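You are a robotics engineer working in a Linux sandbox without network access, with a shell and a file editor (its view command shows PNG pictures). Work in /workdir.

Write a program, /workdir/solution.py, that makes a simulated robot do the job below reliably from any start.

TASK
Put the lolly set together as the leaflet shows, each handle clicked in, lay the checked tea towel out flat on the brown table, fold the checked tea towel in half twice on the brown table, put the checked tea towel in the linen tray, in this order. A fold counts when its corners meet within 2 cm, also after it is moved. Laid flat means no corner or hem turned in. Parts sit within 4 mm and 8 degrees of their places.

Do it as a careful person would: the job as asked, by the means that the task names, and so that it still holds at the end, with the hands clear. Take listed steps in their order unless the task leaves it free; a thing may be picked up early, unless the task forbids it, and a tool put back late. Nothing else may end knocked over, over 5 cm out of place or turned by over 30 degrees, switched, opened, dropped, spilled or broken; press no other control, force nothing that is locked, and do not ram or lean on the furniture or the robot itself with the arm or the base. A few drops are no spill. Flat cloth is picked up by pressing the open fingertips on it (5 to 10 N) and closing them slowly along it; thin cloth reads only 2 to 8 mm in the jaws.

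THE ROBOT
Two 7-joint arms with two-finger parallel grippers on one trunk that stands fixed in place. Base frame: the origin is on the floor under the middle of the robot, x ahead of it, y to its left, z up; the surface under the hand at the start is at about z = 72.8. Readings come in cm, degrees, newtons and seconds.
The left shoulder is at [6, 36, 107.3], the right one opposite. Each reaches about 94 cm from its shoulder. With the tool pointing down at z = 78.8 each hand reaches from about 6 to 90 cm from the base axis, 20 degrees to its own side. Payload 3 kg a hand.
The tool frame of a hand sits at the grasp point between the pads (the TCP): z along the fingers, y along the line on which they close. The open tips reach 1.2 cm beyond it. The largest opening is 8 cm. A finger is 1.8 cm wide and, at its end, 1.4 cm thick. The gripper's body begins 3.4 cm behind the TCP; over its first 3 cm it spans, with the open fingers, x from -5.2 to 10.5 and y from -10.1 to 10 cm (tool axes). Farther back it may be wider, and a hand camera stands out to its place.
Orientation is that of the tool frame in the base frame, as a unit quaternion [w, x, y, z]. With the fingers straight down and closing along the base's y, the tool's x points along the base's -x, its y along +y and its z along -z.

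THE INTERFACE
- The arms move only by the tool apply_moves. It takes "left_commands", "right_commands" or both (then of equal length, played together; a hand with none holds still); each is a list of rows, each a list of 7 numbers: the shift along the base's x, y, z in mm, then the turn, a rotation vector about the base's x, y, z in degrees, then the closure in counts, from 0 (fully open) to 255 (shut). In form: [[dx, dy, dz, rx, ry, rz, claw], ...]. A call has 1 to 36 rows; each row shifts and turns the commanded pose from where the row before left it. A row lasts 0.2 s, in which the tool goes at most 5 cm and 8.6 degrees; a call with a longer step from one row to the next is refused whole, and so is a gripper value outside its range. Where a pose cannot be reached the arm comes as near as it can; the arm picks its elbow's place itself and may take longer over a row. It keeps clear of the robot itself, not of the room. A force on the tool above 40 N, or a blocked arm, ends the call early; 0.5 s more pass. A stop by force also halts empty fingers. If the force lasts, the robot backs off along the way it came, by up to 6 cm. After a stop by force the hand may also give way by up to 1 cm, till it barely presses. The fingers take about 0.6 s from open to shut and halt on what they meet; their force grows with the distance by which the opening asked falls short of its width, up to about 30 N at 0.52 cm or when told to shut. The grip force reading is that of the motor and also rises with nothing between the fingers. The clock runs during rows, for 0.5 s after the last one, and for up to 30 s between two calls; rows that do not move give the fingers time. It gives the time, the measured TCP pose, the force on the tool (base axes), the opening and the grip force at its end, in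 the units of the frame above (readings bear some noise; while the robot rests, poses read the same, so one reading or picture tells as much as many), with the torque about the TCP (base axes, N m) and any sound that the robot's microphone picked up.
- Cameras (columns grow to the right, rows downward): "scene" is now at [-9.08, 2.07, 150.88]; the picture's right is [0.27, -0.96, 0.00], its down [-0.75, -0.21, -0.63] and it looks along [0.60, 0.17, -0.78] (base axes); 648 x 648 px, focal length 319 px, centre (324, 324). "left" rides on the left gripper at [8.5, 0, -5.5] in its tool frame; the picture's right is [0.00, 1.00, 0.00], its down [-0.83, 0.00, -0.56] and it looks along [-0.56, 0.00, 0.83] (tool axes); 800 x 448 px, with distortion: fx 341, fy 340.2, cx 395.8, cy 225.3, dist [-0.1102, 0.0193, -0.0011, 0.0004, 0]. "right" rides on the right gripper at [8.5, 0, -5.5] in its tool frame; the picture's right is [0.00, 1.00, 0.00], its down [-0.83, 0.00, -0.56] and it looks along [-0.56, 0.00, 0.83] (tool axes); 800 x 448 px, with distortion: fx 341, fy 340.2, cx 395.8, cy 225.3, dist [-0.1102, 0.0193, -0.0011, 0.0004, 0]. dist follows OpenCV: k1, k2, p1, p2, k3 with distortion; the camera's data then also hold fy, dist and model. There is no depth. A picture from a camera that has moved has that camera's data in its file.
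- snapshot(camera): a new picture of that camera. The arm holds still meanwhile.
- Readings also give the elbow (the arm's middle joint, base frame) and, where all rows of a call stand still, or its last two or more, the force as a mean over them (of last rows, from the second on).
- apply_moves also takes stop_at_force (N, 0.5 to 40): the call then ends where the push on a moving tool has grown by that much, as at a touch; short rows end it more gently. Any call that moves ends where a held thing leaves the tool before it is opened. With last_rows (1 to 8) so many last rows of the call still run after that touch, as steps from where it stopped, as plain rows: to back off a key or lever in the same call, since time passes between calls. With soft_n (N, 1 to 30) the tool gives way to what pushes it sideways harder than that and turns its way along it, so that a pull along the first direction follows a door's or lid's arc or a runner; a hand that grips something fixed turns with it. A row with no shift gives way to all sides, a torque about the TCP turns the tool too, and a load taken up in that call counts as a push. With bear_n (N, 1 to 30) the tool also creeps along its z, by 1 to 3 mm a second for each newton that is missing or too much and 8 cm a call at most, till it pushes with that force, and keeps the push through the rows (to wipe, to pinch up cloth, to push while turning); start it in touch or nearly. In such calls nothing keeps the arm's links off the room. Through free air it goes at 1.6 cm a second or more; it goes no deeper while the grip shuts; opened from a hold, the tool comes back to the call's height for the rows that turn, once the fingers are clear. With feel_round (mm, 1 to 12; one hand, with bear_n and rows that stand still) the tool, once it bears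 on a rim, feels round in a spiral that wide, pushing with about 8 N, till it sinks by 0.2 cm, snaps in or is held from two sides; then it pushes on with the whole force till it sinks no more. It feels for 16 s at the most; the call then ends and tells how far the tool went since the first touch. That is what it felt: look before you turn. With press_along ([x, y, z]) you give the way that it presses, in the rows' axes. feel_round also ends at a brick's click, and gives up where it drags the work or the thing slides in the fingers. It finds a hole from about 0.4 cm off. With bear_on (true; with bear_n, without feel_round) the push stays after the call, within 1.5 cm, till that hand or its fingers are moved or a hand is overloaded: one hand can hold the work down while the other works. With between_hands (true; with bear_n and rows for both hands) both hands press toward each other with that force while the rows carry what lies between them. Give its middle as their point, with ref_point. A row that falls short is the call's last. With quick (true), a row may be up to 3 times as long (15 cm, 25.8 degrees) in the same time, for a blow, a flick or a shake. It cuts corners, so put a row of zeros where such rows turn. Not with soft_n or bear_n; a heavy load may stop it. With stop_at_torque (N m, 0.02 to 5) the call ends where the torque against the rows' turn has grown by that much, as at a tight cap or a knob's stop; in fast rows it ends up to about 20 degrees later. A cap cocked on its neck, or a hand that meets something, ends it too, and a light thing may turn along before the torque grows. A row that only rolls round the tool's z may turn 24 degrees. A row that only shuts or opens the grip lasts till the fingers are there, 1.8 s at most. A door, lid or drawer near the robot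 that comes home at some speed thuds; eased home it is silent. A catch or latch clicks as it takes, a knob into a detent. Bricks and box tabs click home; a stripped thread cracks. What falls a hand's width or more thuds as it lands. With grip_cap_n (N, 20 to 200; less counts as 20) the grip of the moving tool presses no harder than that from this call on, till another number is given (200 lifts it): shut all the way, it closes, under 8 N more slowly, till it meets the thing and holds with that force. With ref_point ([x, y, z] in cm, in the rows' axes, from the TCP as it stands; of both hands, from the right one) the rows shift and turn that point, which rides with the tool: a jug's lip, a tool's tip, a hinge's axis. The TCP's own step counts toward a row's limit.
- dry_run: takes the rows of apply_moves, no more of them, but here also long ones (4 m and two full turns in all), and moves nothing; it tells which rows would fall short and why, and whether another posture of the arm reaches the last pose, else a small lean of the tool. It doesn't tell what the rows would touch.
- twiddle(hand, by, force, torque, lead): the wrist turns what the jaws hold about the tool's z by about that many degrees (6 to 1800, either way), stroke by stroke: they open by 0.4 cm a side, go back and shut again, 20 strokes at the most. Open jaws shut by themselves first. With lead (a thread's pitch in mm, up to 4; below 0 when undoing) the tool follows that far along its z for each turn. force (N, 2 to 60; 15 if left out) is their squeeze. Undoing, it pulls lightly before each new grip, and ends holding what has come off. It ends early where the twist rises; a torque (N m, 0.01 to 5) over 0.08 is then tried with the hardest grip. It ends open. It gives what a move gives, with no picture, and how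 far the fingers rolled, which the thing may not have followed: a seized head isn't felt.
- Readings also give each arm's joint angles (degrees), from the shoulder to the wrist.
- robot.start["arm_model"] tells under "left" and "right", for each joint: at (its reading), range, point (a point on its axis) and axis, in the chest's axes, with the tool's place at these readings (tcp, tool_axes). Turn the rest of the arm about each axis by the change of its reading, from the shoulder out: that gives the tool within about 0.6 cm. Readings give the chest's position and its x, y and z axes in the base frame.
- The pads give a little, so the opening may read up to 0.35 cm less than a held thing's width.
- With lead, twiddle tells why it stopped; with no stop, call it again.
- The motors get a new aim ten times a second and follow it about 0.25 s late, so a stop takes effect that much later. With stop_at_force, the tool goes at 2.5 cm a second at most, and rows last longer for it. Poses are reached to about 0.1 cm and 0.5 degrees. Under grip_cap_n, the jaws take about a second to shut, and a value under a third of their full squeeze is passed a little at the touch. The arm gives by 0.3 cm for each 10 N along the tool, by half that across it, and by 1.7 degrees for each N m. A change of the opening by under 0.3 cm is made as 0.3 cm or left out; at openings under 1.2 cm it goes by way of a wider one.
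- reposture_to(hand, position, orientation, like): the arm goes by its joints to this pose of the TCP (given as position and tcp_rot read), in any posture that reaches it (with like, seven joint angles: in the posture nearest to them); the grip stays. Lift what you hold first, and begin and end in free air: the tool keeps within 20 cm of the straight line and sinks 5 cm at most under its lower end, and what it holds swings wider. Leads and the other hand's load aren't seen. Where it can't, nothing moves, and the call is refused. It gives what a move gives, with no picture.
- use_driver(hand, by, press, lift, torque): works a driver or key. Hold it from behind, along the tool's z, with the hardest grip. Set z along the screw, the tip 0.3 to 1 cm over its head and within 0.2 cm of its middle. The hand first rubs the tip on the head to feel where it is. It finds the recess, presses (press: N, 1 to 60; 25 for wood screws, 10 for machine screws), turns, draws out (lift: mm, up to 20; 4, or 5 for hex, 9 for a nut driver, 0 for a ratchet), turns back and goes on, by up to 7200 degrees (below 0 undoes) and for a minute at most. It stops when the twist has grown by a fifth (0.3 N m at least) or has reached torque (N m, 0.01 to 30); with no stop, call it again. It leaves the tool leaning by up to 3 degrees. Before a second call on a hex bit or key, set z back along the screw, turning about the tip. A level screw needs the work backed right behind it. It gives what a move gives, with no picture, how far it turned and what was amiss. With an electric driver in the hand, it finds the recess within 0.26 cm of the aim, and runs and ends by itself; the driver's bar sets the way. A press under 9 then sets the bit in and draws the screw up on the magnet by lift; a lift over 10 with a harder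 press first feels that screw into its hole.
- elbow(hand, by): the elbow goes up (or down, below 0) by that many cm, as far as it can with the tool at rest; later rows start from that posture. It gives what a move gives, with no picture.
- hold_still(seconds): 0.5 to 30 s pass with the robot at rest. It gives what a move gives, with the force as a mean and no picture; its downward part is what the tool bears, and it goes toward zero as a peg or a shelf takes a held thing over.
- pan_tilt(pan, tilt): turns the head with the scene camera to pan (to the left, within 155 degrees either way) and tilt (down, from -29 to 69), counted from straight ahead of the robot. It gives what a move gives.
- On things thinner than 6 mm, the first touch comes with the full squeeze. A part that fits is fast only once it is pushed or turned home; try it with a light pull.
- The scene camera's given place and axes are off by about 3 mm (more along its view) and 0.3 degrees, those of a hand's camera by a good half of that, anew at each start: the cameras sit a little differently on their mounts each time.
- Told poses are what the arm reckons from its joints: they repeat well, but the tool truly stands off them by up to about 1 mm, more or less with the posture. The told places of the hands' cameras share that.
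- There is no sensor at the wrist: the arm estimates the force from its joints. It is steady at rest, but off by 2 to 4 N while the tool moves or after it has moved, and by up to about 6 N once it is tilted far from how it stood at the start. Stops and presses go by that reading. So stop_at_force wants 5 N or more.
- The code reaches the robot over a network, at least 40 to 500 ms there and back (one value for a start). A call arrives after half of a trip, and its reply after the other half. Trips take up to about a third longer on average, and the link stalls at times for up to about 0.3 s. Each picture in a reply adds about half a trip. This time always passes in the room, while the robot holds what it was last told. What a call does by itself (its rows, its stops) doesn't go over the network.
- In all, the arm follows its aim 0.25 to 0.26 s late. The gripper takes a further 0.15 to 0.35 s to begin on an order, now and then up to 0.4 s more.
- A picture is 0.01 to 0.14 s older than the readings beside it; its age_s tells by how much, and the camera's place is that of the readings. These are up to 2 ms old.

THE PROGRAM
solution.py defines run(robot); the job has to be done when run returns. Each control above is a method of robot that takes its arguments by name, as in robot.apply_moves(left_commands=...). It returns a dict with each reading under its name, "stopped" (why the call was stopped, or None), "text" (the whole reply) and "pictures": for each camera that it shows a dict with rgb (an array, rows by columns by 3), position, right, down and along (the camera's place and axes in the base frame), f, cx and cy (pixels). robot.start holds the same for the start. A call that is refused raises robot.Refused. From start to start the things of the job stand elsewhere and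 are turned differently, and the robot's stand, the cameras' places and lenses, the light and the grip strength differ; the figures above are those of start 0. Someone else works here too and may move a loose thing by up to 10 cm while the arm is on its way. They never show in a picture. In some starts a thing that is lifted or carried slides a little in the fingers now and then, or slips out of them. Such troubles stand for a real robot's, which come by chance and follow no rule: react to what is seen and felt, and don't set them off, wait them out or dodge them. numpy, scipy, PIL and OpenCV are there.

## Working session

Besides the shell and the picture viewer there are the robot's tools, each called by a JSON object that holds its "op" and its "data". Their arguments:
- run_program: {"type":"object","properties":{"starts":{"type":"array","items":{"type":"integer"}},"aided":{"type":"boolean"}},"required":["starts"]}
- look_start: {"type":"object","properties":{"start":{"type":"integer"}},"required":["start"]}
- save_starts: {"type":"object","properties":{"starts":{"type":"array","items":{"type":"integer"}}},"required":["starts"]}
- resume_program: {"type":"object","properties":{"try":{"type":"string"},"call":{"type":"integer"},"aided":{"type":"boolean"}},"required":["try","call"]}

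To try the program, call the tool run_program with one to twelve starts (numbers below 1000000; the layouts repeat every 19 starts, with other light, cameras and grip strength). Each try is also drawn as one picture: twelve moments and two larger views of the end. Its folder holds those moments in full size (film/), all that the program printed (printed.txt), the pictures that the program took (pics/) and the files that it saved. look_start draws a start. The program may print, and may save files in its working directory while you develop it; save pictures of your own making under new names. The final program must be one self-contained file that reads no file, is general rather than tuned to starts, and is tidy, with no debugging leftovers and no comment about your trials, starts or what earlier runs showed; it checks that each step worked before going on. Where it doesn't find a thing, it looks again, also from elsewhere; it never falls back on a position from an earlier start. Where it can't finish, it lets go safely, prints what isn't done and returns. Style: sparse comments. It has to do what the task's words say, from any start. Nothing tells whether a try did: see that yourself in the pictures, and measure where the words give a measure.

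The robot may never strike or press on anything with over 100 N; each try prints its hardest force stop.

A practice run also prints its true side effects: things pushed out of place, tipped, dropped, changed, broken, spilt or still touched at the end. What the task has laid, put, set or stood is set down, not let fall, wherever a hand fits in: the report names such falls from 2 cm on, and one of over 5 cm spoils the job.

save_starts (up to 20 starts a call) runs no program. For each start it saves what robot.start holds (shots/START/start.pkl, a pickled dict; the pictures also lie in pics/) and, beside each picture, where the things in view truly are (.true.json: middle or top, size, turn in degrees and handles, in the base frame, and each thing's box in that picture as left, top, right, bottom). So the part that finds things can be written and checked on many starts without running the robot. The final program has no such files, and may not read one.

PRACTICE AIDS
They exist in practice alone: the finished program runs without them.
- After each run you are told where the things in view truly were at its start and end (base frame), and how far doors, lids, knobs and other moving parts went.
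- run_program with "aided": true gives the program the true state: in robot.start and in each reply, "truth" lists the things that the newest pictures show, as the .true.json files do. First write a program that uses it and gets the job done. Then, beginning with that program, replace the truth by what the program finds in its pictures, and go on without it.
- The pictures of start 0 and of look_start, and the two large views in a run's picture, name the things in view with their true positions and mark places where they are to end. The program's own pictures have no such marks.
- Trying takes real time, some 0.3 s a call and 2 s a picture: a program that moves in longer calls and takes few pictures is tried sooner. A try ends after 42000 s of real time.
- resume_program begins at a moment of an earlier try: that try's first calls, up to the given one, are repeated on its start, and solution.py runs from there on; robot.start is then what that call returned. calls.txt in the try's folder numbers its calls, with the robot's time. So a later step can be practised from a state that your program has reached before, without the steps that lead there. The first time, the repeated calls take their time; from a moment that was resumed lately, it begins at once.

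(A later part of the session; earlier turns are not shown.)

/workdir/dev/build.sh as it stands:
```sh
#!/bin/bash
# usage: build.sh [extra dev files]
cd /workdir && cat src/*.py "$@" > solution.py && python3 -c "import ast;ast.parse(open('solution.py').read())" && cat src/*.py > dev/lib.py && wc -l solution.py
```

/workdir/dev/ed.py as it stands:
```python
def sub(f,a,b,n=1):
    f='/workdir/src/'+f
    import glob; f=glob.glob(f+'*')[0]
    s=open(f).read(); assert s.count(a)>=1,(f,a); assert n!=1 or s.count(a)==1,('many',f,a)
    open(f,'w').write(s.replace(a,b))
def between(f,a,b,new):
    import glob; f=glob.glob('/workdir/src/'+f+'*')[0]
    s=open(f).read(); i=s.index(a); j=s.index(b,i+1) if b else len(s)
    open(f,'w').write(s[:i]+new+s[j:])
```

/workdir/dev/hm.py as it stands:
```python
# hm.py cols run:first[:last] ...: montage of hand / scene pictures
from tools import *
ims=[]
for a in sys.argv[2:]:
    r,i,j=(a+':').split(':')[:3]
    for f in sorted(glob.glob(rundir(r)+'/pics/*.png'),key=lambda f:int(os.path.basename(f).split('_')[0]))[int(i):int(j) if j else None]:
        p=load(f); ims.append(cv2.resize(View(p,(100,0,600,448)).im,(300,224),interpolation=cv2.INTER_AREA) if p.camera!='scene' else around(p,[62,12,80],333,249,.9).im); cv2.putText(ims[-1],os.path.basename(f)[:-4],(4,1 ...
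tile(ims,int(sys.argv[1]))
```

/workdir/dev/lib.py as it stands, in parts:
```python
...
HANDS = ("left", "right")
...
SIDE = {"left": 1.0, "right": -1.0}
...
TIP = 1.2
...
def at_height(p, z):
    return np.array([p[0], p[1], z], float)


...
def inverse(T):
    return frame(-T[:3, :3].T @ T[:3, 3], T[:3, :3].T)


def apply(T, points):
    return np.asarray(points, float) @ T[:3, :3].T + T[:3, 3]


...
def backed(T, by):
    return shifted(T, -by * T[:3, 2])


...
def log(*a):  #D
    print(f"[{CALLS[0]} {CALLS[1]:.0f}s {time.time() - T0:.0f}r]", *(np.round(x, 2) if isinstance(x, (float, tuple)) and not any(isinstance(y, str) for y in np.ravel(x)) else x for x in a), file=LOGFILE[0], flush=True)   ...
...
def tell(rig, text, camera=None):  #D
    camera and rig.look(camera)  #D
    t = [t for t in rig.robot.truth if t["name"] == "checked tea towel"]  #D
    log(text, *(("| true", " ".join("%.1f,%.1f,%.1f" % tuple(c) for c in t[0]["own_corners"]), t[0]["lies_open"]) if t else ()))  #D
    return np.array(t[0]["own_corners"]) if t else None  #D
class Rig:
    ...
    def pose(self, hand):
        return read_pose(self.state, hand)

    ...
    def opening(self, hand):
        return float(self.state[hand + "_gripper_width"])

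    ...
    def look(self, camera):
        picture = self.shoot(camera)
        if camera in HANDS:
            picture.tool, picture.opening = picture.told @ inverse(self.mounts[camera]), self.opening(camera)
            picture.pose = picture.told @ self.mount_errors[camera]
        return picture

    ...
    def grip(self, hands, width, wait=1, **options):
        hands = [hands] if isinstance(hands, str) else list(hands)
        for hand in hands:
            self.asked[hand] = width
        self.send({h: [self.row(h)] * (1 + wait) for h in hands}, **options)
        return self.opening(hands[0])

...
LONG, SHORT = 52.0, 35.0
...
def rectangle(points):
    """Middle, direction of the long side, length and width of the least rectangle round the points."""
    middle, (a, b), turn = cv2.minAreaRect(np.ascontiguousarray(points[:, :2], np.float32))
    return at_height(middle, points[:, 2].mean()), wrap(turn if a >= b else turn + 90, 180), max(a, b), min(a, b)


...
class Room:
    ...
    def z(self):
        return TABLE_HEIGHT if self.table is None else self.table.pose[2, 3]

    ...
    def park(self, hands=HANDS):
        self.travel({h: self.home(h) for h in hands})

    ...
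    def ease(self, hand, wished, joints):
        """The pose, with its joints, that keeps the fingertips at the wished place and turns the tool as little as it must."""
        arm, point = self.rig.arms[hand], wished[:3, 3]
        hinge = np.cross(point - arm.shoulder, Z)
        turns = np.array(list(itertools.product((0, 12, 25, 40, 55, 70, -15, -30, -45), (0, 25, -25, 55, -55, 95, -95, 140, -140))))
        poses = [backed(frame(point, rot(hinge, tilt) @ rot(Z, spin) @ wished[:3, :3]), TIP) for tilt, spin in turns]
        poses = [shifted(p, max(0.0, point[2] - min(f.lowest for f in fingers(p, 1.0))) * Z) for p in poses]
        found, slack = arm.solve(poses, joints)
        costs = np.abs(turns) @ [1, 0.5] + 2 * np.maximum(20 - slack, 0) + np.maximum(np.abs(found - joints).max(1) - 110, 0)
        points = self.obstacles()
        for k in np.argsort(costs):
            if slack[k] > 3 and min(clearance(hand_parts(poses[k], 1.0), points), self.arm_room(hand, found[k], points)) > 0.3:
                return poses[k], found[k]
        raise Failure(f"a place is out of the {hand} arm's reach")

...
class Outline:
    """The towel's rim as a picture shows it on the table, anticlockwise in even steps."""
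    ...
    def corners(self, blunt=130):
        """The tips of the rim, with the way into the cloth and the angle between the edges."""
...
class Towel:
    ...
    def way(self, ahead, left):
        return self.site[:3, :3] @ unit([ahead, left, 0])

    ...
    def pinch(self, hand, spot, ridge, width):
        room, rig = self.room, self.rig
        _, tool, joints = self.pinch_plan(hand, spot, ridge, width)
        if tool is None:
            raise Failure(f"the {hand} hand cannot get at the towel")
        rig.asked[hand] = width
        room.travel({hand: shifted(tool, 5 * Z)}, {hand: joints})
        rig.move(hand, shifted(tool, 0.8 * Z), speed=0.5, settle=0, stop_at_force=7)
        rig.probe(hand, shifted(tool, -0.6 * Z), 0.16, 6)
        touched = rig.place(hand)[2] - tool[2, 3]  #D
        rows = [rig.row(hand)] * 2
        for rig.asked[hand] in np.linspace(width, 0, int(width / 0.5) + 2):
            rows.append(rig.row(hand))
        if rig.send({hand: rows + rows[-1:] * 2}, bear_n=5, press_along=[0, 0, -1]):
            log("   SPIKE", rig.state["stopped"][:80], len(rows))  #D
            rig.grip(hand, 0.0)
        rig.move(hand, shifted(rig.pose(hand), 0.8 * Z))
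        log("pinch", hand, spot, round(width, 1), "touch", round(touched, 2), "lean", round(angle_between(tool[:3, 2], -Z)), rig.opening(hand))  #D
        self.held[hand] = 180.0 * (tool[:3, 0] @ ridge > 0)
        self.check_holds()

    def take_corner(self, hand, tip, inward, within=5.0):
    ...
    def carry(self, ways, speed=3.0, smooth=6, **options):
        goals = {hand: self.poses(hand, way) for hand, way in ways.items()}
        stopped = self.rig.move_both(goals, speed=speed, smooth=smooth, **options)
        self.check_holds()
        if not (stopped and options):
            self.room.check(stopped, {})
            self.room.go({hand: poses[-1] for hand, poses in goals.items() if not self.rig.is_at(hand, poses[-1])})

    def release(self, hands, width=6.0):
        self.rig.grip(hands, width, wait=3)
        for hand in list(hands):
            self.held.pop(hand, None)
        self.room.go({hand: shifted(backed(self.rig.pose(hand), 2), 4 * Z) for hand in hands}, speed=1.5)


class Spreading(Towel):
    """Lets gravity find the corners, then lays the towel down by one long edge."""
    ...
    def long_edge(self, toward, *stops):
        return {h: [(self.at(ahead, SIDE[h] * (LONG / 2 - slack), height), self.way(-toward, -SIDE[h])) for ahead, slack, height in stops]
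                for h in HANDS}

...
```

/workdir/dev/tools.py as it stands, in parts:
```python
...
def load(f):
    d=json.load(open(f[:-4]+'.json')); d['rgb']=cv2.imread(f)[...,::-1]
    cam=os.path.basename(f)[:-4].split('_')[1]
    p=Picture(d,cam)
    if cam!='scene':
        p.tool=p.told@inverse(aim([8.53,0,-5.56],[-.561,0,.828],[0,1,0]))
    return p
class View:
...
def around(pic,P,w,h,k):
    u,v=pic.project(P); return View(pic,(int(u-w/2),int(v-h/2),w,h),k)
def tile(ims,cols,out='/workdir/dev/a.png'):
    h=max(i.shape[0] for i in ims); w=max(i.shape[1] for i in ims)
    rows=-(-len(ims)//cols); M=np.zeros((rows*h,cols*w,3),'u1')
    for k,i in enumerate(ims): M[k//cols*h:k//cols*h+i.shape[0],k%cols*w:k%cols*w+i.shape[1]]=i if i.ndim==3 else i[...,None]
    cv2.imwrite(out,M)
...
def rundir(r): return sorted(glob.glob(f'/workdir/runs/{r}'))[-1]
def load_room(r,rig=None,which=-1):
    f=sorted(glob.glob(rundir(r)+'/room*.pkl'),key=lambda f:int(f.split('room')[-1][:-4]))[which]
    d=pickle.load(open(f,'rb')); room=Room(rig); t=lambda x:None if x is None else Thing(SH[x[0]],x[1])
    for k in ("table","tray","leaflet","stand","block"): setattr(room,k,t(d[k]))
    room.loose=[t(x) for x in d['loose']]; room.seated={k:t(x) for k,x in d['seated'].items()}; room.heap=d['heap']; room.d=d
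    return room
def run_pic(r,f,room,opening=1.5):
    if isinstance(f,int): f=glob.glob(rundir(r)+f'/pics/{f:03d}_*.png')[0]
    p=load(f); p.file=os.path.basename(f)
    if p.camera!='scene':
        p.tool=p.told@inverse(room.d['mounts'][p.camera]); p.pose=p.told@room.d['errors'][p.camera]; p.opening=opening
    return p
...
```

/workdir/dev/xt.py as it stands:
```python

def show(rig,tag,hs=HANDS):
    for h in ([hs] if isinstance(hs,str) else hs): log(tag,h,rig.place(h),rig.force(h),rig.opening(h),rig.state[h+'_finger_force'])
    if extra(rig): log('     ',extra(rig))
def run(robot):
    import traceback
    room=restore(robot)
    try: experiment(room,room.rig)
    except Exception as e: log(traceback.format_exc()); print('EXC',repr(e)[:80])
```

```bash
cd /workdir; cut -c1-200 runs/021_start5/log.txt | head -20; echo; cut -c1-220 runs/022_start5/log.txt | head -40; echo; cut -c1-220 runs/023_start5/log.txt | head -60; cat dev/x4.py
```

```text
[13 202s 154r] 2 1 3 0 zt 1.47 drift [ 0.04 -0.02  1.45] 2.04 0.0 corner in hand [-6.08 -1.77 -6.89] after [-0.56  0.23  0.  ] [0. 0. 0.] 0.96 stopped in row 5 (left hand): the force on the tool passe
[24 217s 187r] 2 -0.3 3.5 0 zt 1.43 drift [ 1.63 -0.02  1.43] 0.22 0.18 corner in hand [-0.07 -1.29 -1.39] after [1.04 0.99 0.  ] [-0.14 -0.17  0.  ] 0.96 stopped in row 12 (left hand): the force on t
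[35 233s 226r] 1.2 -0.3 2.5 0 zt 1.46 drift [ 1.21 -0.01  1.42] 0.18 0.18 corner in hand [-0.01 -1.01 -1.27] after [ 0.06 -0.73  0.1 ] [0. 0. 0.] 0.96 None
[46 249s 251r] 1.2 1 3 25 zt 1.7 drift [ 0.1  -0.03  1.71] 1.96 0.0 corner in hand [-6.6  -2.31 -6.86] after [-1.   -1.32 -0.1 ] [0. 0. 0.] 0.97 stopped in row 5 (left hand): the force on the tool pas
[56 263s 289r] 1.2 -0.3 3.5 25 zt 1.69 drift [ 1.43 -0.11  1.67] 0.18 0.18 corner in hand [-0.05 -0.11 -1.3 ] after [0.02 0.51 0.  ] [-1.2  -1.97 -0.5 ] 0.99 stopped in row 12 (left hand): the force o
[67 277s 313r] 2 0.5 4 25 zt 1.68 drift [ 0.34 -0.16  1.76] 2.15 0.0 corner in hand [-6.47 -2.87 -6.8 ] after [-2.17 -1.22 -0.4 ] [-0.14 -0.18 -0.1 ] 1.0 stopped in row 6 (left hand): the force on the
[79 294s 336r] 1.2 0.5 2.5 0 zt 1.46 drift [ 0.61 -0.02  1.43] 0.78 0.0 corner in hand [-5.39 -1.54 -7.27] after [-0.06 -0.29  0.  ] [-0.22 -0.06  0.  ] 1.0 stopped in row 8 (left hand): the force on 
[90 310s 362r] 1.2 -0.3 2.0 25 zt 1.67 drift [ 0.52 -0.07  1.69] 0.15 0.0 corner in hand [-4.46 -1.06 -7.41] after [-0.17  0.14 -0.2 ] [-0.02 -0.1   0.  ] 1.0 stopped in row 9 (left hand): the force o

[13 204s 30r] 1.5 1 3 0 0 1 zt 1.45 [0.02 0.02 1.41] 0.7 10.0 0.0 0.0 in hand [-6.46 -1.21 -6.82] after [-0.95  0.32  0.  ] [0. 0. 0.] 0.96 None
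[24 219s 55r] 1.5 -0.3 3 0 0 1 zt 1.45 [0.03 0.03 1.58] -0.9 -0.7 1.0 0.0 in hand [-3.96 -1.23 -6.68] after [0.16 0.27 0.  ] [-0.12 -0.08  0.  ] 0.96 row 8 ( at 56 N
[36 241s 100r] 1.5 1 3 25 0 2 zt 1.67 [-0.03 -0.07  1.74] 2.1 -0.8 1.92 0.15 in hand [-0.71 -2.76 -3.92] after [ 3.18 -2.32  0.  ] [-2.89 -2.96 -0.5 ] 0.94 row 6 ( at 50 N
[47 258s 129r] 1.5 -0.3 3 25 0 2 zt 1.73 [-0.01 -0.04  1.65] 1.2 5.3 0.0 0.0 in hand [-5.69 -1.48 -6.63] after [-0.06 -0.29  0.  ] [0. 0. 0.] 0.95 None
[59 276s 159r] 1.5 -0.3 3 0 1 0 zt 1.58 [1.5  0.08 1.53] 6.3 6.2 0.0 0.0 in hand [-5.95 -1.34 -6.68] after [-0.27  0.16  0.  ] [0. 0. 0.] 0.95 None
[71 295s 193r] 1.5 1 3 0 0 0 zt 1.59 [0.07 0.05 1.53] 5.4 5.1 0.0 0.0 in hand [-6.51 -1.09 -6.74] after [-2.2   0.24  0.  ] [0. 0. 0.] 0.96 None
[84 314s 231r] 1.5 -0.3 3 25 1 0 zt 1.72 [ 1.52 -0.05  1.72] 7.1 1.7 0.18 0.18 in hand [-0.11 -0.55 -1.56] after [1.55 1.12 0.  ] [0.12 0.08 0.1 ] 0.94 row 13 t at 54 
[96 330s 267r] 1.5 -1 4 25 1 0 zt 1.69 [ 2.11 -0.06  1.65] 7.2 5.8 0.33 0.33 in hand [-0.1  -1.14 -1.52] after [-0.36 -0.34  0.4 ] [0.45 0.23 0.  ] 0.94 None
[108 348s 304r] 1.5 -0.3 3 25 0 0 zt 1.66 [0.06 0.01 1.64] 1.4 9.4 0.26 0.26 in hand [-0.08 -1.23 -1.43] after [-0.25 -0.26  0.1 ] [ 0.1  -0.02  0.  ] 0.95 None
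[119 364s 337r] 1.5 -0.3 3 0 1 1 zt 1.42 [1.49 0.06 1.41] 0.0 0.9 0.26 0.26 in hand [-0.06 -1.5  -0.95] after [-0.35 -0.24  0.  ] [0.23 0.16 0.  ] 0.95 None

[13 207s 44r] 3 2 0 zt 0.22 [ 0.03 -0.02  0.2 ] 3.7 0.15 0.15 in hand [-1.81  0.84 -1.1 ] after [ 0.53 -1.25  1.3 ] 0.96 None
[24 227s 86r] 3 1.5 0 zt 0.23 [-0.01  0.05  0.2 ] 2.5 0.18 0.18 in hand [ 0.44  0.05 -1.63] after [ 0.43 -1.55  0.3 ] 0.96 None
[26 231s 89r] clock: 231.3
left_position: [37.55, 36.26, 74.36]
left_tcp_rot: [0.049, 0.533, 0.841, -0.079]
left_wrist_force: [2.0, -2.1, 3.4]
left_wrist_torque: [0.19, 0.17, 0.05]
left_gripper_width: 6.62
left_finger_force: 0.2
left_joint angles: [-34.5, 23.2, 32.7, 163.8, 31.0, -3.3, -99.6]
left_elbow: [24.09, 43.0, 133.6]
right_position: [41.94, -50.07, 120.57]
right_tcp_rot: [0.175, 0.003, 0.985, 0.001]
right_wrist_force: [0.1, -0.7, 0.0]
right_wrist_torque: [-0.02, 0.04, 0.14]
right_gripper_width: 0.0
right_finger_force: 34.6
right_joint angles: [-23.3, -43.0, -1.1, 143.2, 8.4, 61.6, -26.7]
right_elbow: [-8.31, -30.0, 136.01]
chest position: [0.0, -0.01, 107.3]
chest axes: [[1.0, 0.0, 0.0001], [0.0, 1.0, 0.0], [-0.0001, 0.0, 1.0]]
head pan, tilt: [8.1, 51.9]
stops so far: 1, the hardest at 58 N
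stopped (left hand): the force on the tool passed its limit at 58 N (the readings are from after the stop); the commanded pose is now the measured one
[26 231s 89r] Traceback (most recent call last):
  File "solution.py", line 1500, in run
    try: experiment(room,room.rig)
         ~~~~~~~~~~^^^^^^^^^^^^^^^
  File "solution.py", line 1539, in experiment
    room.travel({h:shifted(T,4*Z)})
    ~~~~~~~~~~~^^^^^^^^^^^^^^^^^^^^
  File "solution.py", line 1038, in travel
    self.check(rig.swing(highs, joints), highs)
    ~~~~~~~~~~^^^^^^^^^^^^^^^^^^^^^^^^^^^^^^^^^
  File "solution.py", line 1050, in check
    raise Failure("a hand did not get to its goal")
<run_path>.Failure: a hand did not get to its goal

def experiment(room,rig):
    room.set_height(72.6); z=room.z
    c,_=truth(rig,'scene')
    h='left'; P=dict(press_along=[0,0,-1])
    for k,d,lean in [(3,2,0),(3,1.5,0),(3,2,25),(3,1,0),(3,2.7,0),(3,1.2,25),(0,2,20),(0,1.2,30),(3,1.5,-20),(3,0.6,0)]:
        A=at_height(c[k],z); u=unit(at_height(c[0]-c[3],0)); v=np.cross(u,Z)
        inw=unit(u+v) if k==3 else unit(v-u)
        w=min(2*d+2.6,8); yaw=bearing(inw if k==3 else -inw)
        T=down(A+d*inw,yaw,lean); T=backed(T,1.2); T=shifted(T,(z-min(f.lowest for f in fingers(T,w)))*Z)
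        rig.asked[h]=w
        room.travel({h:shifted(T,4*Z)})
        rig.move(h,shifted(T,.7*Z),speed=2)
        rig.move(h,shifted(T,-.6*Z),speed=0.15,stop_at_force=6); zt=rig.place(h)[2]-T[2,3]
        st=shut3(rig,[h],u*0,n=10,bear_n=4,**P); o1=rig.opening(h); dd=rig.place(h)-T[:3,3]; f1=rig.force(h)[2]
        rig.move(h,shifted(T,6*Z+3*inw),speed=1.5); o2=rig.opening(h)
        c1,_=truth(rig,h); rel=apply(inverse(rig.pose(h)),c1[k])
        rig.move(h,shifted(T,.4*Z-.3*inw),speed=1)
        rig.grip(h,7,wait=5)
        rig.move(h,shifted(T,4*Z),speed=1.5)
        c2,op=truth(rig,h)
        B=np.array([u,v,Z])
        log(k,d,lean,'zt',round(zt,2),dd,f1,o1,o2,'in hand',rel,'after',B@(c2[k]-c[k]),op,st and st[11:18]+st[68:76]); c=c2
```

```bash
cd /workdir/dev; cat > e.py <<'E'
from ed import *
sub('32','rig.opening(hand))  #D','rig.opening(hand), rig.state[hand + "_finger_force"])  #D')
sub('18','np.abs(turns) @ [1, 0.5] + 2 * np.maximum(20 - slack, 0)','np.abs(turns) @ [1, 1.2] + 2 * np.maximum(16 - slack, 0)')
E
python3 e.py; cat > x9.py <<'E'
def experiment(room,rig):
    S=Spreading(room); L=lambda P:apply(inverse(S.site),P)
    def true(tag,cam='scene'):
        c=tell(rig,tag,cam); log('    site',' '.join('%.1f,%.1f,%.1f'%tuple(p) for p in L(c))); return np.array([at_height(p,room.z) for p in c])
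    E=lambda *s:S.long_edge(-1,*s)
    S.held={h:0. for h in HANDS}; rig.grip(HANDS,0.); show(rig,'grip')
    S.carry(E((S.edge+6,1.5,17)),speed=1.6,smooth=3)
    c=true('apex')
    for h in HANDS:
        o=Outline(room,rig.look(h)); log(h,[(c.tip,round(c.angle)) for c in o.corners()])
    goal={'left':c[0],'right':c[3]}; f=S.way(1,0)
    S.carry({h:[(goal[h]+S.way(0,-SIDE[h])*1.2+a*f+z*Z,S.way(1,-SIDE[h])) for a,z in ((-8,12),(0,1.5))] for h in HANDS},speed=1.6,smooth=3)
    true('down'); rig.look('left'); rig.look('right')
    S.release(HANDS); true('released','left'); c=true('released','right')
    for h,k in zip(HANDS,(1,2)): S.take_corner(h,c[k],S.way(-1,-SIDE[h]),3.0)
    c=true('repinched'); goal={'left':c[0],'right':c[3]}
    S.carry({h:[(goal[h]+S.way(0,-SIDE[h])*1.1+a*f+z*Z,S.way(-1,-SIDE[h])) for a,z in ((-4,10),(-15,16),(-8,11),(-1.1,.7))] for h in HANDS},speed=1.6,smooth=3)
    true('down'); S.release(HANDS); true('released','left'); true('released','right')
    room.park(); true('fold 1')
E
./build.sh /tmp/ctx.py dev/xt.py dev/x9.py; tail -1 ../runs/035_start13/calls.txt
```

```text
2164 solution.py
424 922.7 s snapshot
```

{"op": "resume_program", "data": {"try": "runs/035_start13", "call": 424, "aided": true}}

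```text
start 13: the program ran to its end; ended at 942 s after 18 calls; force stops 3, the hardest at 50 N; side effects: none; picture: runs/036_start13/film.png
truly, at the start (base frame, cm): lolly stand middle [63.2, -24.7, 75.1], turned -84.0 degrees; filling funnel middle [46.2, -9.8, 75.7], turned -95.0 degrees; lolly mould middle [55.9, -9.8, 76.6], turned -90.0 degrees; lolly mould middle [51.9, -18.6, 76.6], turned -96.0 degrees; lolly mould middle [50.9, -37.4, 76.6], turned -78.0 degrees; lolly handle middle [54.1, 0.1, 74.6], turned 65.0 degrees; lolly handle middle [62.6, -42.0, 74.6], turned 114.0 degrees; lolly handle middle [68.7, -7.9, 74.6], turned 146.0 degrees; checked tea towel middle [65.1, 17.1, 75.1], its own corners [[56.9, 12.7, 73.1], [64.3, 4.2, 74.3], [75.3, 28.1, 73.1], [60.7, 28.8, 73.2]], 25% lying open; brown table top [74.2, 15.3, 73.0], turned -84.0 degrees; tray top [60.6, 60.0, 73.6], turned -95.0 degrees; drying block middle [75.0, -23.3, 74.5], turned -84.0 degrees; lolly set leaflet middle [95.6, -16.6, 86.2], turned -72.0 degrees
truly, at the end (base frame, cm): lolly stand middle [62.9, -34.7, 75.1], turned -84.0 degrees; filling funnel middle [66.6, -34.2, 77.3], turned -95.0 degrees; lolly mould middle [62.0, -40.4, 77.4], turned -84.0 degrees; lolly mould middle [60.6, -29.2, 77.4], turned -84.0 degrees; lolly mould middle [61.3, -34.8, 77.4], turned -84.0 degrees; lolly handle middle [60.6, -29.2, 80.3], turned 96.0 degrees; lolly handle middle [62.0, -40.4, 80.3], turned 96.0 degrees; lolly handle middle [61.3, -34.8, 80.3], turned 96.0 degrees; checked tea towel middle [60.1, 13.5, 73.4], its own corners [[61.1, 39.3, 73.1], [62.0, 36.7, 73.2], [68.6, -10.9, 73.8], [67.5, -11.7, 73.2]], 48% lying open; brown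 table top [74.2, 15.3, 73.0], turned -84.0 degrees; tray top [60.6, 60.0, 73.6], turned -95.0 degrees; drying block middle [74.9, -23.9, 74.5], turned -84.0 degrees; lolly set leaflet middle [95.6, -16.6, 86.2], turned -72.0 degrees; linen tray middle [60.6, 60.0, 74.7], turned -95.0 degrees
EXC Failure('a corner of the towel is not where it should be')
```

```bash
cd /workdir; cut -c1-250 runs/036_start13/log.txt | head -16; cd dev; python3 hm.py 5 036_start13:2:40
```

```text
[4 926s 251r] grip left [36.47 33.99 89.19] [ 0.  -4.8 -0.3] 0.39 4.7
[4 926s 251r] grip right [ 41.11 -14.93  88.45] [-0.5  5.5 -1.3] 0.21 26.4
[4 926s 251r]       stops so far: 3, the hardest at 50 N
[6 928s 259r] apex | true 61.0,39.3,73.1 44.6,34.3,90.1 48.4,-14.5,90.4 67.6,-11.7,73.3 0.51
[6 928s 259r]     site 4.0,27.2,-0.0 -12.8,24.0,17.0 -14.1,-25.0,17.3 5.3,-24.2,0.2
[7 928s 260r] left [(array([60.63, 39.03, 73.14]), 100), (array([47.9 , 37.58, 73.14]), 111)]
[8 928s 261r] right [(array([ 67.35, -11.73,  73.14]), 93), (array([ 55.3 , -13.27,  73.14]), 105)]
[10 934s 275r] down | true 61.1,39.3,73.1 61.9,37.4,74.7 66.9,-11.1,74.8 67.5,-11.7,73.2 0.46
[10 934s 275r]     site 4.1,27.2,-0.0 4.7,25.2,1.6 4.6,-23.5,1.7 5.2,-24.2,0.1
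[15 938s 283r] released | true 61.1,39.3,73.1 62.0,36.7,73.2 68.6,-10.9,73.8 67.5,-11.7,73.2 0.48
[15 938s 283r]     site 4.1,27.2,-0.0 4.7,24.5,0.1 6.3,-23.5,0.7 5.2,-24.2,0.1
[16 938s 284r] released | true 61.1,39.3,73.1 62.0,36.7,73.2 68.6,-10.9,73.8 67.5,-11.7,73.2 0.48
[16 938s 284r]     site 4.1,27.2,-0.0 4.7,24.5,0.1 6.3,-23.5,0.7 5.2,-24.2,0.1
[18 942s 286r] Traceback (most recent call last):
  File "solution.py", line 2144, in run
    try: experiment(room,room.rig)
```

View /workdir/dev/a.png

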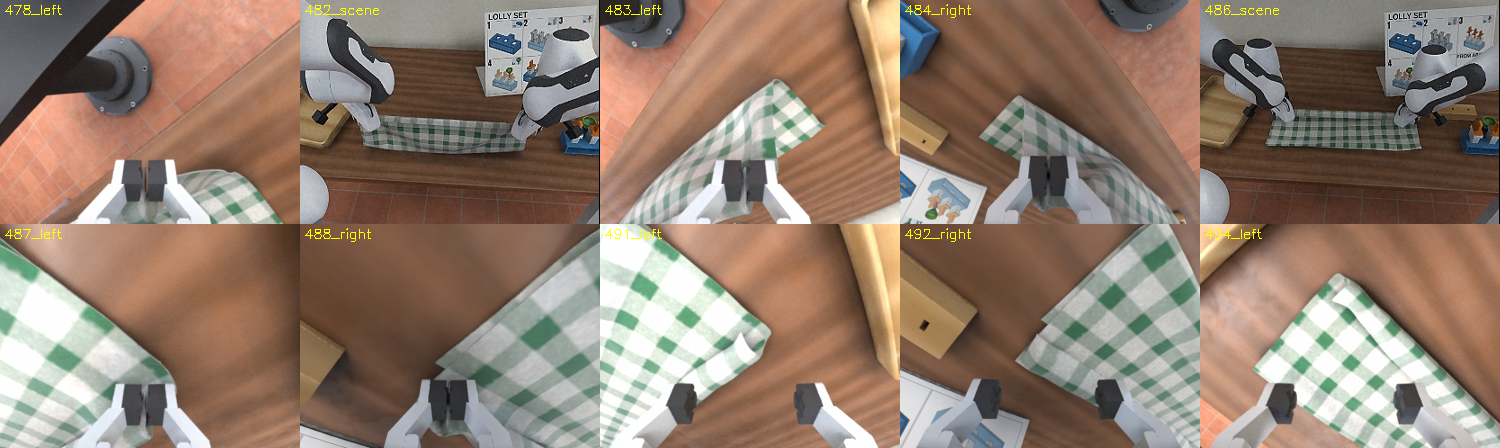

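```bash
cd /workdir/dev; cat > v.py <<'E'
from tools import *
ims=[]
for r,n,P,w in (('035_start13',454,[41.5,34.5,73.5],110),('036_start13',491,[61,36.7,73.2],220),('036_start13',494,[61,35,73.2],150),('036_start13',492,[67.5,-10,73.5],220),('036_start13',483,[44.6,34.3,90.1],280),('036_start13',484,[48.4,-14.5,90.4],280),('036_start13',487,[61.9,37.4,74.7],280),('036_start13',488,[66.9,-11.1,74.8],280)):
    room=load_room(r); p=run_pic(r,n,room)
    ims.append(around(p,P,w,w*.8,380/w).im)
tile(ims,4)
E
python3 v.py
```

```text
(no output)
```

View /workdir/dev/a.png

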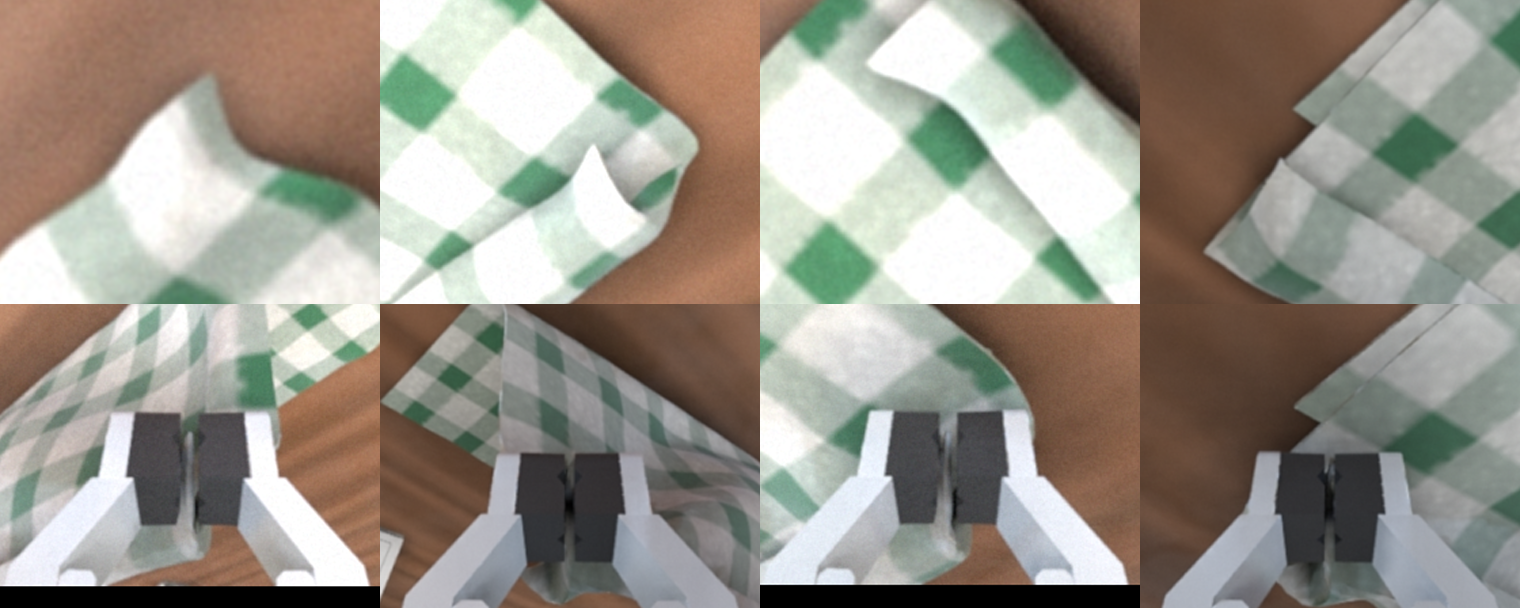

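```bash
cd /workdir/dev; cat >> xt.py <<'E'
def true(S,tag,cam='scene'):
    S.rig.look(cam); t=[t for t in S.rig.robot.truth if t["name"] == "checked tea towel"][0]; c=np.array(t['own_corners'])
    log(tag,' '.join('%.1f,%.1f,%.1f'%tuple(p) for p in apply(inverse(S.site),c)),t['lies_open'],'tcp',*(np.round(apply(inverse(S.site),backed(S.rig.pose(h),-TIP)[:3,3]),1) for h in HANDS if h in S.held)); return np.array([at_height(p,S.room.z) for p in c])
E
cat > x9.py <<'E'
def experiment(room,rig):
    S=Spreading(room)
    E=lambda *s:S.long_edge(-1,*s)
    S.held={h:0. for h in HANDS}; rig.grip(HANDS,0.); show(rig,'grip'); hem=S.edge+6
    S.carry(E((S.edge-5,1.3,SHORT+3),(S.edge-5,1.3,SHORT-6)),speed=2)
    S.carry(E((hem+23,1.3,17)),speed=2,smooth=4); true(S,'half')
    S.carry(E((hem+15,1.3,16.5),(hem+7,1.3,10)),speed=1.6,smooth=3); c=true(S,'look')
    for h in HANDS:
        o=Outline(room,rig.look(h)); log(h,[(apply(inverse(S.site),c.tip),round(c.angle)) for c in o.corners()])
    goal={'left':c[0],'right':c[3]}; f=S.way(1,0)
    S.carry({h:[(goal[h]+S.way(0,-SIDE[h])*1.0+a*f+z*Z,S.way(1,-SIDE[h])) for a,z in ((2.5,4),(1.0,1.0))] for h in HANDS},speed=1.2,smooth=2)
    true(S,'down'); show(rig,'down'); S.release(HANDS); true(S,'released','left'); true(S,'released','right')
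    room.park(); true(S,'fold 1')
E
./build.sh /tmp/ctx.py dev/xt.py dev/x9.py
```

```text
2161 solution.py
```

{"op": "resume_program", "data": {"try": "runs/035_start13", "call": 388, "aided": true}}

```text
start 13: the program ran to its end; ended at 877 s after 19 calls; force stops 1, the hardest at 40 N; side effects: none; picture: runs/037_start13/film.png
truly, at the start (base frame, cm): lolly stand middle [63.2, -24.7, 75.1], turned -84.0 degrees; filling funnel middle [46.2, -9.8, 75.7], turned -95.0 degrees; lolly mould middle [55.9, -9.8, 76.6], turned -90.0 degrees; lolly mould middle [51.9, -18.6, 76.6], turned -96.0 degrees; lolly mould middle [50.9, -37.4, 76.6], turned -78.0 degrees; lolly handle middle [54.1, 0.1, 74.6], turned 65.0 degrees; lolly handle middle [62.6, -42.0, 74.6], turned 114.0 degrees; lolly handle middle [68.7, -7.9, 74.6], turned 146.0 degrees; checked tea towel middle [65.1, 17.1, 75.1], its own corners [[56.9, 12.7, 73.1], [64.3, 4.2, 74.3], [75.3, 28.1, 73.1], [60.7, 28.8, 73.2]], 25% lying open; brown table top [74.2, 15.3, 73.0], turned -84.0 degrees; tray top [60.6, 60.0, 73.6], turned -95.0 degrees; drying block middle [75.0, -23.3, 74.5], turned -84.0 degrees; lolly set leaflet middle [95.6, -16.6, 86.2], turned -72.0 degrees
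truly, at the end (base frame, cm): lolly stand middle [62.9, -34.7, 75.1], turned -84.0 degrees; filling funnel middle [66.6, -34.2, 77.3], turned -95.0 degrees; lolly mould middle [62.0, -40.4, 77.4], turned -84.0 degrees; lolly mould middle [60.6, -29.2, 77.4], turned -84.0 degrees; lolly mould middle [61.3, -34.8, 77.4], turned -84.0 degrees; lolly handle middle [60.6, -29.2, 80.3], turned 96.0 degrees; lolly handle middle [62.0, -40.4, 80.3], turned 96.0 degrees; lolly handle middle [61.3, -34.8, 80.3], turned 96.0 degrees; checked tea towel middle [55.4, 12.3, 73.4], its own corners [[45.1, 36.8, 73.1], [45.2, 36.2, 73.4], [50.5, -13.1, 73.3], [50.1, -14.0, 73.1]], 47% lying open; brown table top [74.2, 15.3, 73.0], turned -84.0 degrees; tray top [60.6, 60.0, 73.6], turned -95.0 degrees
```

```bash
cd /workdir; cut -c1-250 runs/037_start13/log.txt | head -26; cd dev; python3 hm.py 5 037_start13:2:40
```

```text
[4 848s 103r] grip left [ 74.15  37.7  112.33] [ 0.6 -2.1  1.1] 0.18 26.3
[4 848s 103r] grip right [ 79.01 -10.81 112.71] [-2.   1.9  0.2] 0.21 2.2
[4 848s 103r]       stops so far: 1, the hardest at 40 N
[7 861s 135r] half -12.0,26.5,0.1 9.8,24.5,16.9 9.2,-25.0,17.5 -12.5,-24.7,-0.0 0.7 tcp [ 9.5 24.7 16.9] [  9.4 -24.7  17. ]
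[9 865s 146r] look -12.0,26.5,0.1 -6.3,24.5,10.0 -6.8,-24.8,10.5 -12.4,-24.8,-0.0 0.48 tcp [-6.6 24.7 10. ] [ -6.5 -24.7  10. ]
[10 865s 147r] left [(array([ 3.3 , 26.71,  0.  ]), 99), (array([-12.01,  26.2 ,   0.  ]), 93), (array([-11.96, -24.09,   0.  ]), 107)]
[11 865s 149r] right [(array([  4.62, -24.58,   0.  ]), 101), (array([-11.65,  26.39,   0.  ]), 105), (array([-12.37, -24.64,   0.  ]), 88)]
[13 869s 159r] down -12.1,26.4,0.4 -10.9,25.4,1.0 -11.7,-23.9,1.5 -12.4,-24.7,-0.0 0.47 tcp [-11.   25.5   1. ] [-11.4 -23.7   1. ]
[13 869s 159r] down left [46.24 36.04 75.38] [ 1.2 -1.   1.8] 0.18 26.0
[13 869s 159r] down right [ 50.95 -12.98  75.32] [-1.5  1.4  1.4] 0.21 2.7
[13 869s 159r]       stops so far: 1, the hardest at 40 N
[16 873s 165r] released -12.1,26.4,-0.0 -12.0,25.8,0.3 -11.9,-23.8,0.2 -12.4,-24.7,-0.0 0.47 tcp
[17 873s 166r] released -12.1,26.4,-0.0 -12.0,25.8,0.3 -11.9,-23.8,0.2 -12.4,-24.7,-0.0 0.47 tcp
[19 877s 169r] fold 1 -12.1,26.4,-0.0 -12.0,25.8,0.3 -11.9,-23.8,0.2 -12.4,-24.7,-0.0 0.47 tcp
```

View /workdir/dev/a.png

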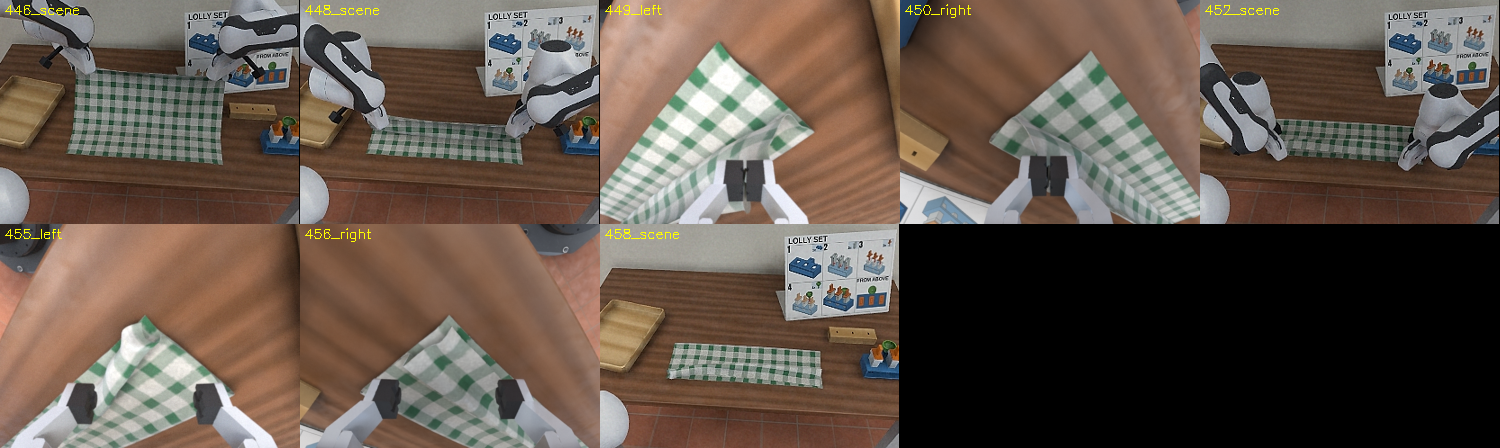

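```bash
cd /workdir/dev; cat > z.py <<'E'
# z.py cols size run:n[,n..][:x,y,w,h] ...   crops of pictures
from tools import *
ims=[]; W=int(sys.argv[2])
for a in sys.argv[3:]:
    r,ns,b=(a+':').split(':')[:3]
    for n in ns.split(','):
        p=load(glob.glob(rundir(r+'*')+f'/pics/{int(n):03d}_*.png')[0])
        if b or p.camera!='scene':
            box=[int(v) for v in b.split(',')] if b else (200,100,400,320); im=View(p,box,W/box[2]).im
        else: im=around(p,[58,12,73],220,176,W/220).im
        cv2.putText(im,n,(4,14),0,.45,(0,255,255)); ims.append(im)
tile(ims,int(sys.argv[1]))
E
python3 z.py 3 480 037:455,456,458
```

```text
(no output)
```

View /workdir/dev/a.png

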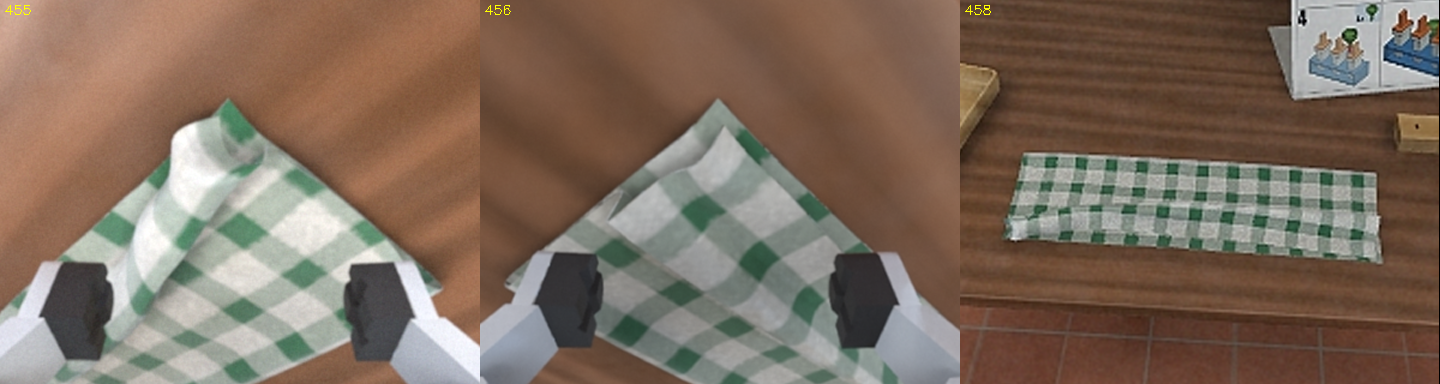

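```bash
cd /workdir/dev; cat > x9.py <<'E'
def experiment(room,rig):
    S=Spreading(room)
    E=lambda *s:S.long_edge(-1,*s)
    S.held={h:0. for h in HANDS}; rig.grip(HANDS,0.); hem=S.edge+6
    S.carry(E((S.edge-5,1.1,SHORT+3),(S.edge-5,1.1,SHORT-6)),speed=2)
    S.carry(E((hem+23.5,1.1,15)),speed=2,smooth=4); true(S,'half')
    S.carry(E((hem+17.5,1.1,14),(hem+7,1.1,5)),speed=1.6,smooth=3); c=true(S,'look')
    for h in HANDS:
        o=Outline(room,rig.look(h)); log(h,[(apply(inverse(S.site),c.tip),round(c.angle)) for c in o.corners()])
    goal={'left':c[0],'right':c[3]}; f=S.way(1,0)
    S.carry({h:[(goal[h]+S.way(0,-SIDE[h])*.6+a*f+z*Z,S.way(1,-SIDE[h])) for a,z in ((4,2.5),(.7,1.5))] for h in HANDS},speed=1.2,smooth=2)
    true(S,'down'); show(rig,'down'); S.release(HANDS); true(S,'released','left'); true(S,'released','right')
    room.park(); c=true(S,'fold 1'); o=Outline(room,rig.look('scene')); log(rectangle(o.points))
    h='right'; mid=(c[0]+c[3])/2+8.5*f; S.pinch(h,mid,f,7.5); r=S.way(0,-1)
    S.carry({h:[(mid+8*Z,f)]},speed=1.5); true(S,'lift'); rig.look(h)
    S.carry({h:[(mid+29*Z-10*r,f)]},speed=1.5); true(S,'hang'); rig.look(h)
    S.carry({h:[(mid+a*r+z*Z,f) for a,z in ((-8,25),(2,20),(20,2))]},speed=1.5); true(S,'down')
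    S.release([h]); true(S,'released',h); room.park(); true(S,'fold 2')
E
./build.sh /tmp/ctx.py dev/xt.py dev/x9.py
```

```text
2166 solution.py
```

{"op": "resume_program", "data": {"try": "runs/035_start13", "call": 388, "aided": true}}

```text
start 13: the program ran to its end; ended at 877 s after 20 calls; force stops 0; side effects: none; picture: runs/038_start13/film.png
truly, at the start (base frame, cm): lolly stand middle [63.2, -24.7, 75.1], turned -84.0 degrees; filling funnel middle [46.2, -9.8, 75.7], turned -95.0 degrees; lolly mould middle [55.9, -9.8, 76.6], turned -90.0 degrees; lolly mould middle [51.9, -18.6, 76.6], turned -96.0 degrees; lolly mould middle [50.9, -37.4, 76.6], turned -78.0 degrees; lolly handle middle [54.1, 0.1, 74.6], turned 65.0 degrees; lolly handle middle [62.6, -42.0, 74.6], turned 114.0 degrees; lolly handle middle [68.7, -7.9, 74.6], turned 146.0 degrees; checked tea towel middle [65.1, 17.1, 75.1], its own corners [[56.9, 12.7, 73.1], [64.3, 4.2, 74.3], [75.3, 28.1, 73.1], [60.7, 28.8, 73.2]], 25% lying open; brown table top [74.2, 15.3, 73.0], turned -84.0 degrees; tray top [60.6, 60.0, 73.6], turned -95.0 degrees; drying block middle [75.0, -23.3, 74.5], turned -84.0 degrees; lolly set leaflet middle [95.6, -16.6, 86.2], turned -72.0 degrees
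truly, at the end (base frame, cm): lolly stand middle [62.9, -34.7, 75.1], turned -84.0 degrees; filling funnel middle [66.6, -34.2, 77.3], turned -95.0 degrees; lolly mould middle [62.0, -40.4, 77.4], turned -84.0 degrees; lolly mould middle [60.6, -29.2, 77.4], turned -84.0 degrees; lolly mould middle [61.3, -34.8, 77.4], turned -84.0 degrees; lolly handle middle [60.6, -29.2, 80.3], turned 96.0 degrees; lolly handle middle [62.0, -40.4, 80.3], turned 96.0 degrees; lolly handle middle [61.3, -34.8, 80.3], turned 96.0 degrees; checked tea towel middle [55.3, 12.7, 73.2], its own corners [[43.8, 36.9, 73.3], [45.5, 36.6, 73.3], [48.2, -12.6, 73.1], [49.1, -14.0, 73.1]], 52% lying open; brown table top [74.2, 15.3, 73.0], turned -84.0 degrees; tray top [60.6, 60.0, 73.6], turned -95.0 degrees
EXC ValueError('setting an array element with a sequence. The requested array has an
```

```bash
cd /workdir; cut -c1-250 runs/038_start13/log.txt | head -36; cd dev; python3 hm.py 5 038_start13:4:40
```

```text
[7 860s 41r] half -13.1,26.4,0.1 10.2,24.6,15.0 9.7,-25.2,15.4 -13.5,-24.8,-0.0 0.74 tcp [10.  24.9 15. ] [  9.9 -24.9  14.9]
[9 865s 52r] look -13.1,26.4,0.1 -6.3,24.7,5.0 -6.8,-25.0,5.5 -13.5,-24.8,-0.0 0.56 tcp [-6.6 24.9  5. ] [ -6.5 -24.9   5. ]
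[10 865s 53r] left [(array([ 6.52, 26.3 ,  0.  ]), 97), (array([-13.03,  26.18,   0.  ]), 93)]
[11 865s 54r] right [(array([  6.65, -24.93,   0.  ]), 95), (array([-13.29, -24.72,   0.  ]), 91)]
[13 868s 62r] down -13.2,26.5,0.1 -12.0,25.6,1.5 -13.1,-24.5,2.0 -13.5,-24.8,-0.0 0.51 tcp [-12.3  25.8   1.5] [-12.8 -24.2   1.6]
[13 868s 62r] down left [44.95 36.21 75.84] [ 0.7 -4.8 -0.4] 0.18 26.0
[13 868s 62r] down right [ 49.68 -13.63  75.91] [-0.1  3.3 -0.3] 0.21 2.9
[13 868s 62r]       stops so far: 1, the hardest at 40 N
[16 872s 68r] released -13.3,26.6,0.2 -11.7,26.1,0.2 -14.1,-23.1,-0.0 -13.4,-24.6,-0.0 0.52 tcp
[17 872s 68r] released -13.3,26.6,0.2 -11.7,26.1,0.2 -14.1,-23.1,-0.0 -13.4,-24.6,-0.0 0.52 tcp
[19 876s 71r] fold 1 -13.3,26.6,0.2 -11.7,26.1,0.2 -14.1,-23.1,-0.0 -13.4,-24.6,-0.0 0.52 tcp
[20 876s 72r] Traceback (most recent call last):
  File "solution.py", line 2144, in run
    try: experiment(room,room.rig)
         ~~~~~~~~~~^^^^^^^^^^^^^^^
  File "solution.py", line 2161, in experiment
    room.park(); c=true(S,'fold 1'); o=Outline(room,rig.look('scene')); log(rectangle(o.points))
                                                                        ~~~^^^^^^^^^^^^^^^^^^^^^
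  File "solution.py", line 277, in log
    print(f"[{CALLS[0]} {CALLS[1]:.0f}s {time.time() - T0:.0f}r]", *(np.round(x, 2) if isinstance(x, (float, tuple)) and not any(isinstance(y, str) for y in np.ravel(x)) else x for x in a), file=LOGFILE[0], flush=True)  #D
    ~~~~~^^^^^^^^^^^^^^^^^^^^^^^^^^^^^^^^^^^^^^^^^^^^^^^^^^^^^^^^^^^^^^^^^^^^^^^^^^^^^^^^^^^^^^^^^^^^^^^^^^^^^^^^^^^^^^^^^^^^^^^^^^^^^^^^^^^^^^^^^^^^^^^^^^^^^^^^^^^^^^^^^^^^^^^^^^^^^^^^^^^^^^^^^^^^^^^^^^^^^^^^^^^^^^^^^
  File "solution.py", line 277, in <genexpr>
    print(f"[{CALLS[0]} {CALLS[1]:.0f}s {time.time() - T0:.0f}r]", *(np.round(x, 2) if isinstance(x, (float, tuple)) and not any(isinstance(y, str) for y in np.ravel(x)) else x for x in a), file=LOGFILE[0], flush=True)  #D
                                                                                                                                                             ~~~~~~~~^^^
    return asanyarray(a).ravel(order=order)
           ~~~~~~~~~~^^^
ValueError: setting an array element with a sequence. The requested array has an inhomogeneous shape after 1 dimensions. The detected shape was (4,) + inhomogeneous part.
```

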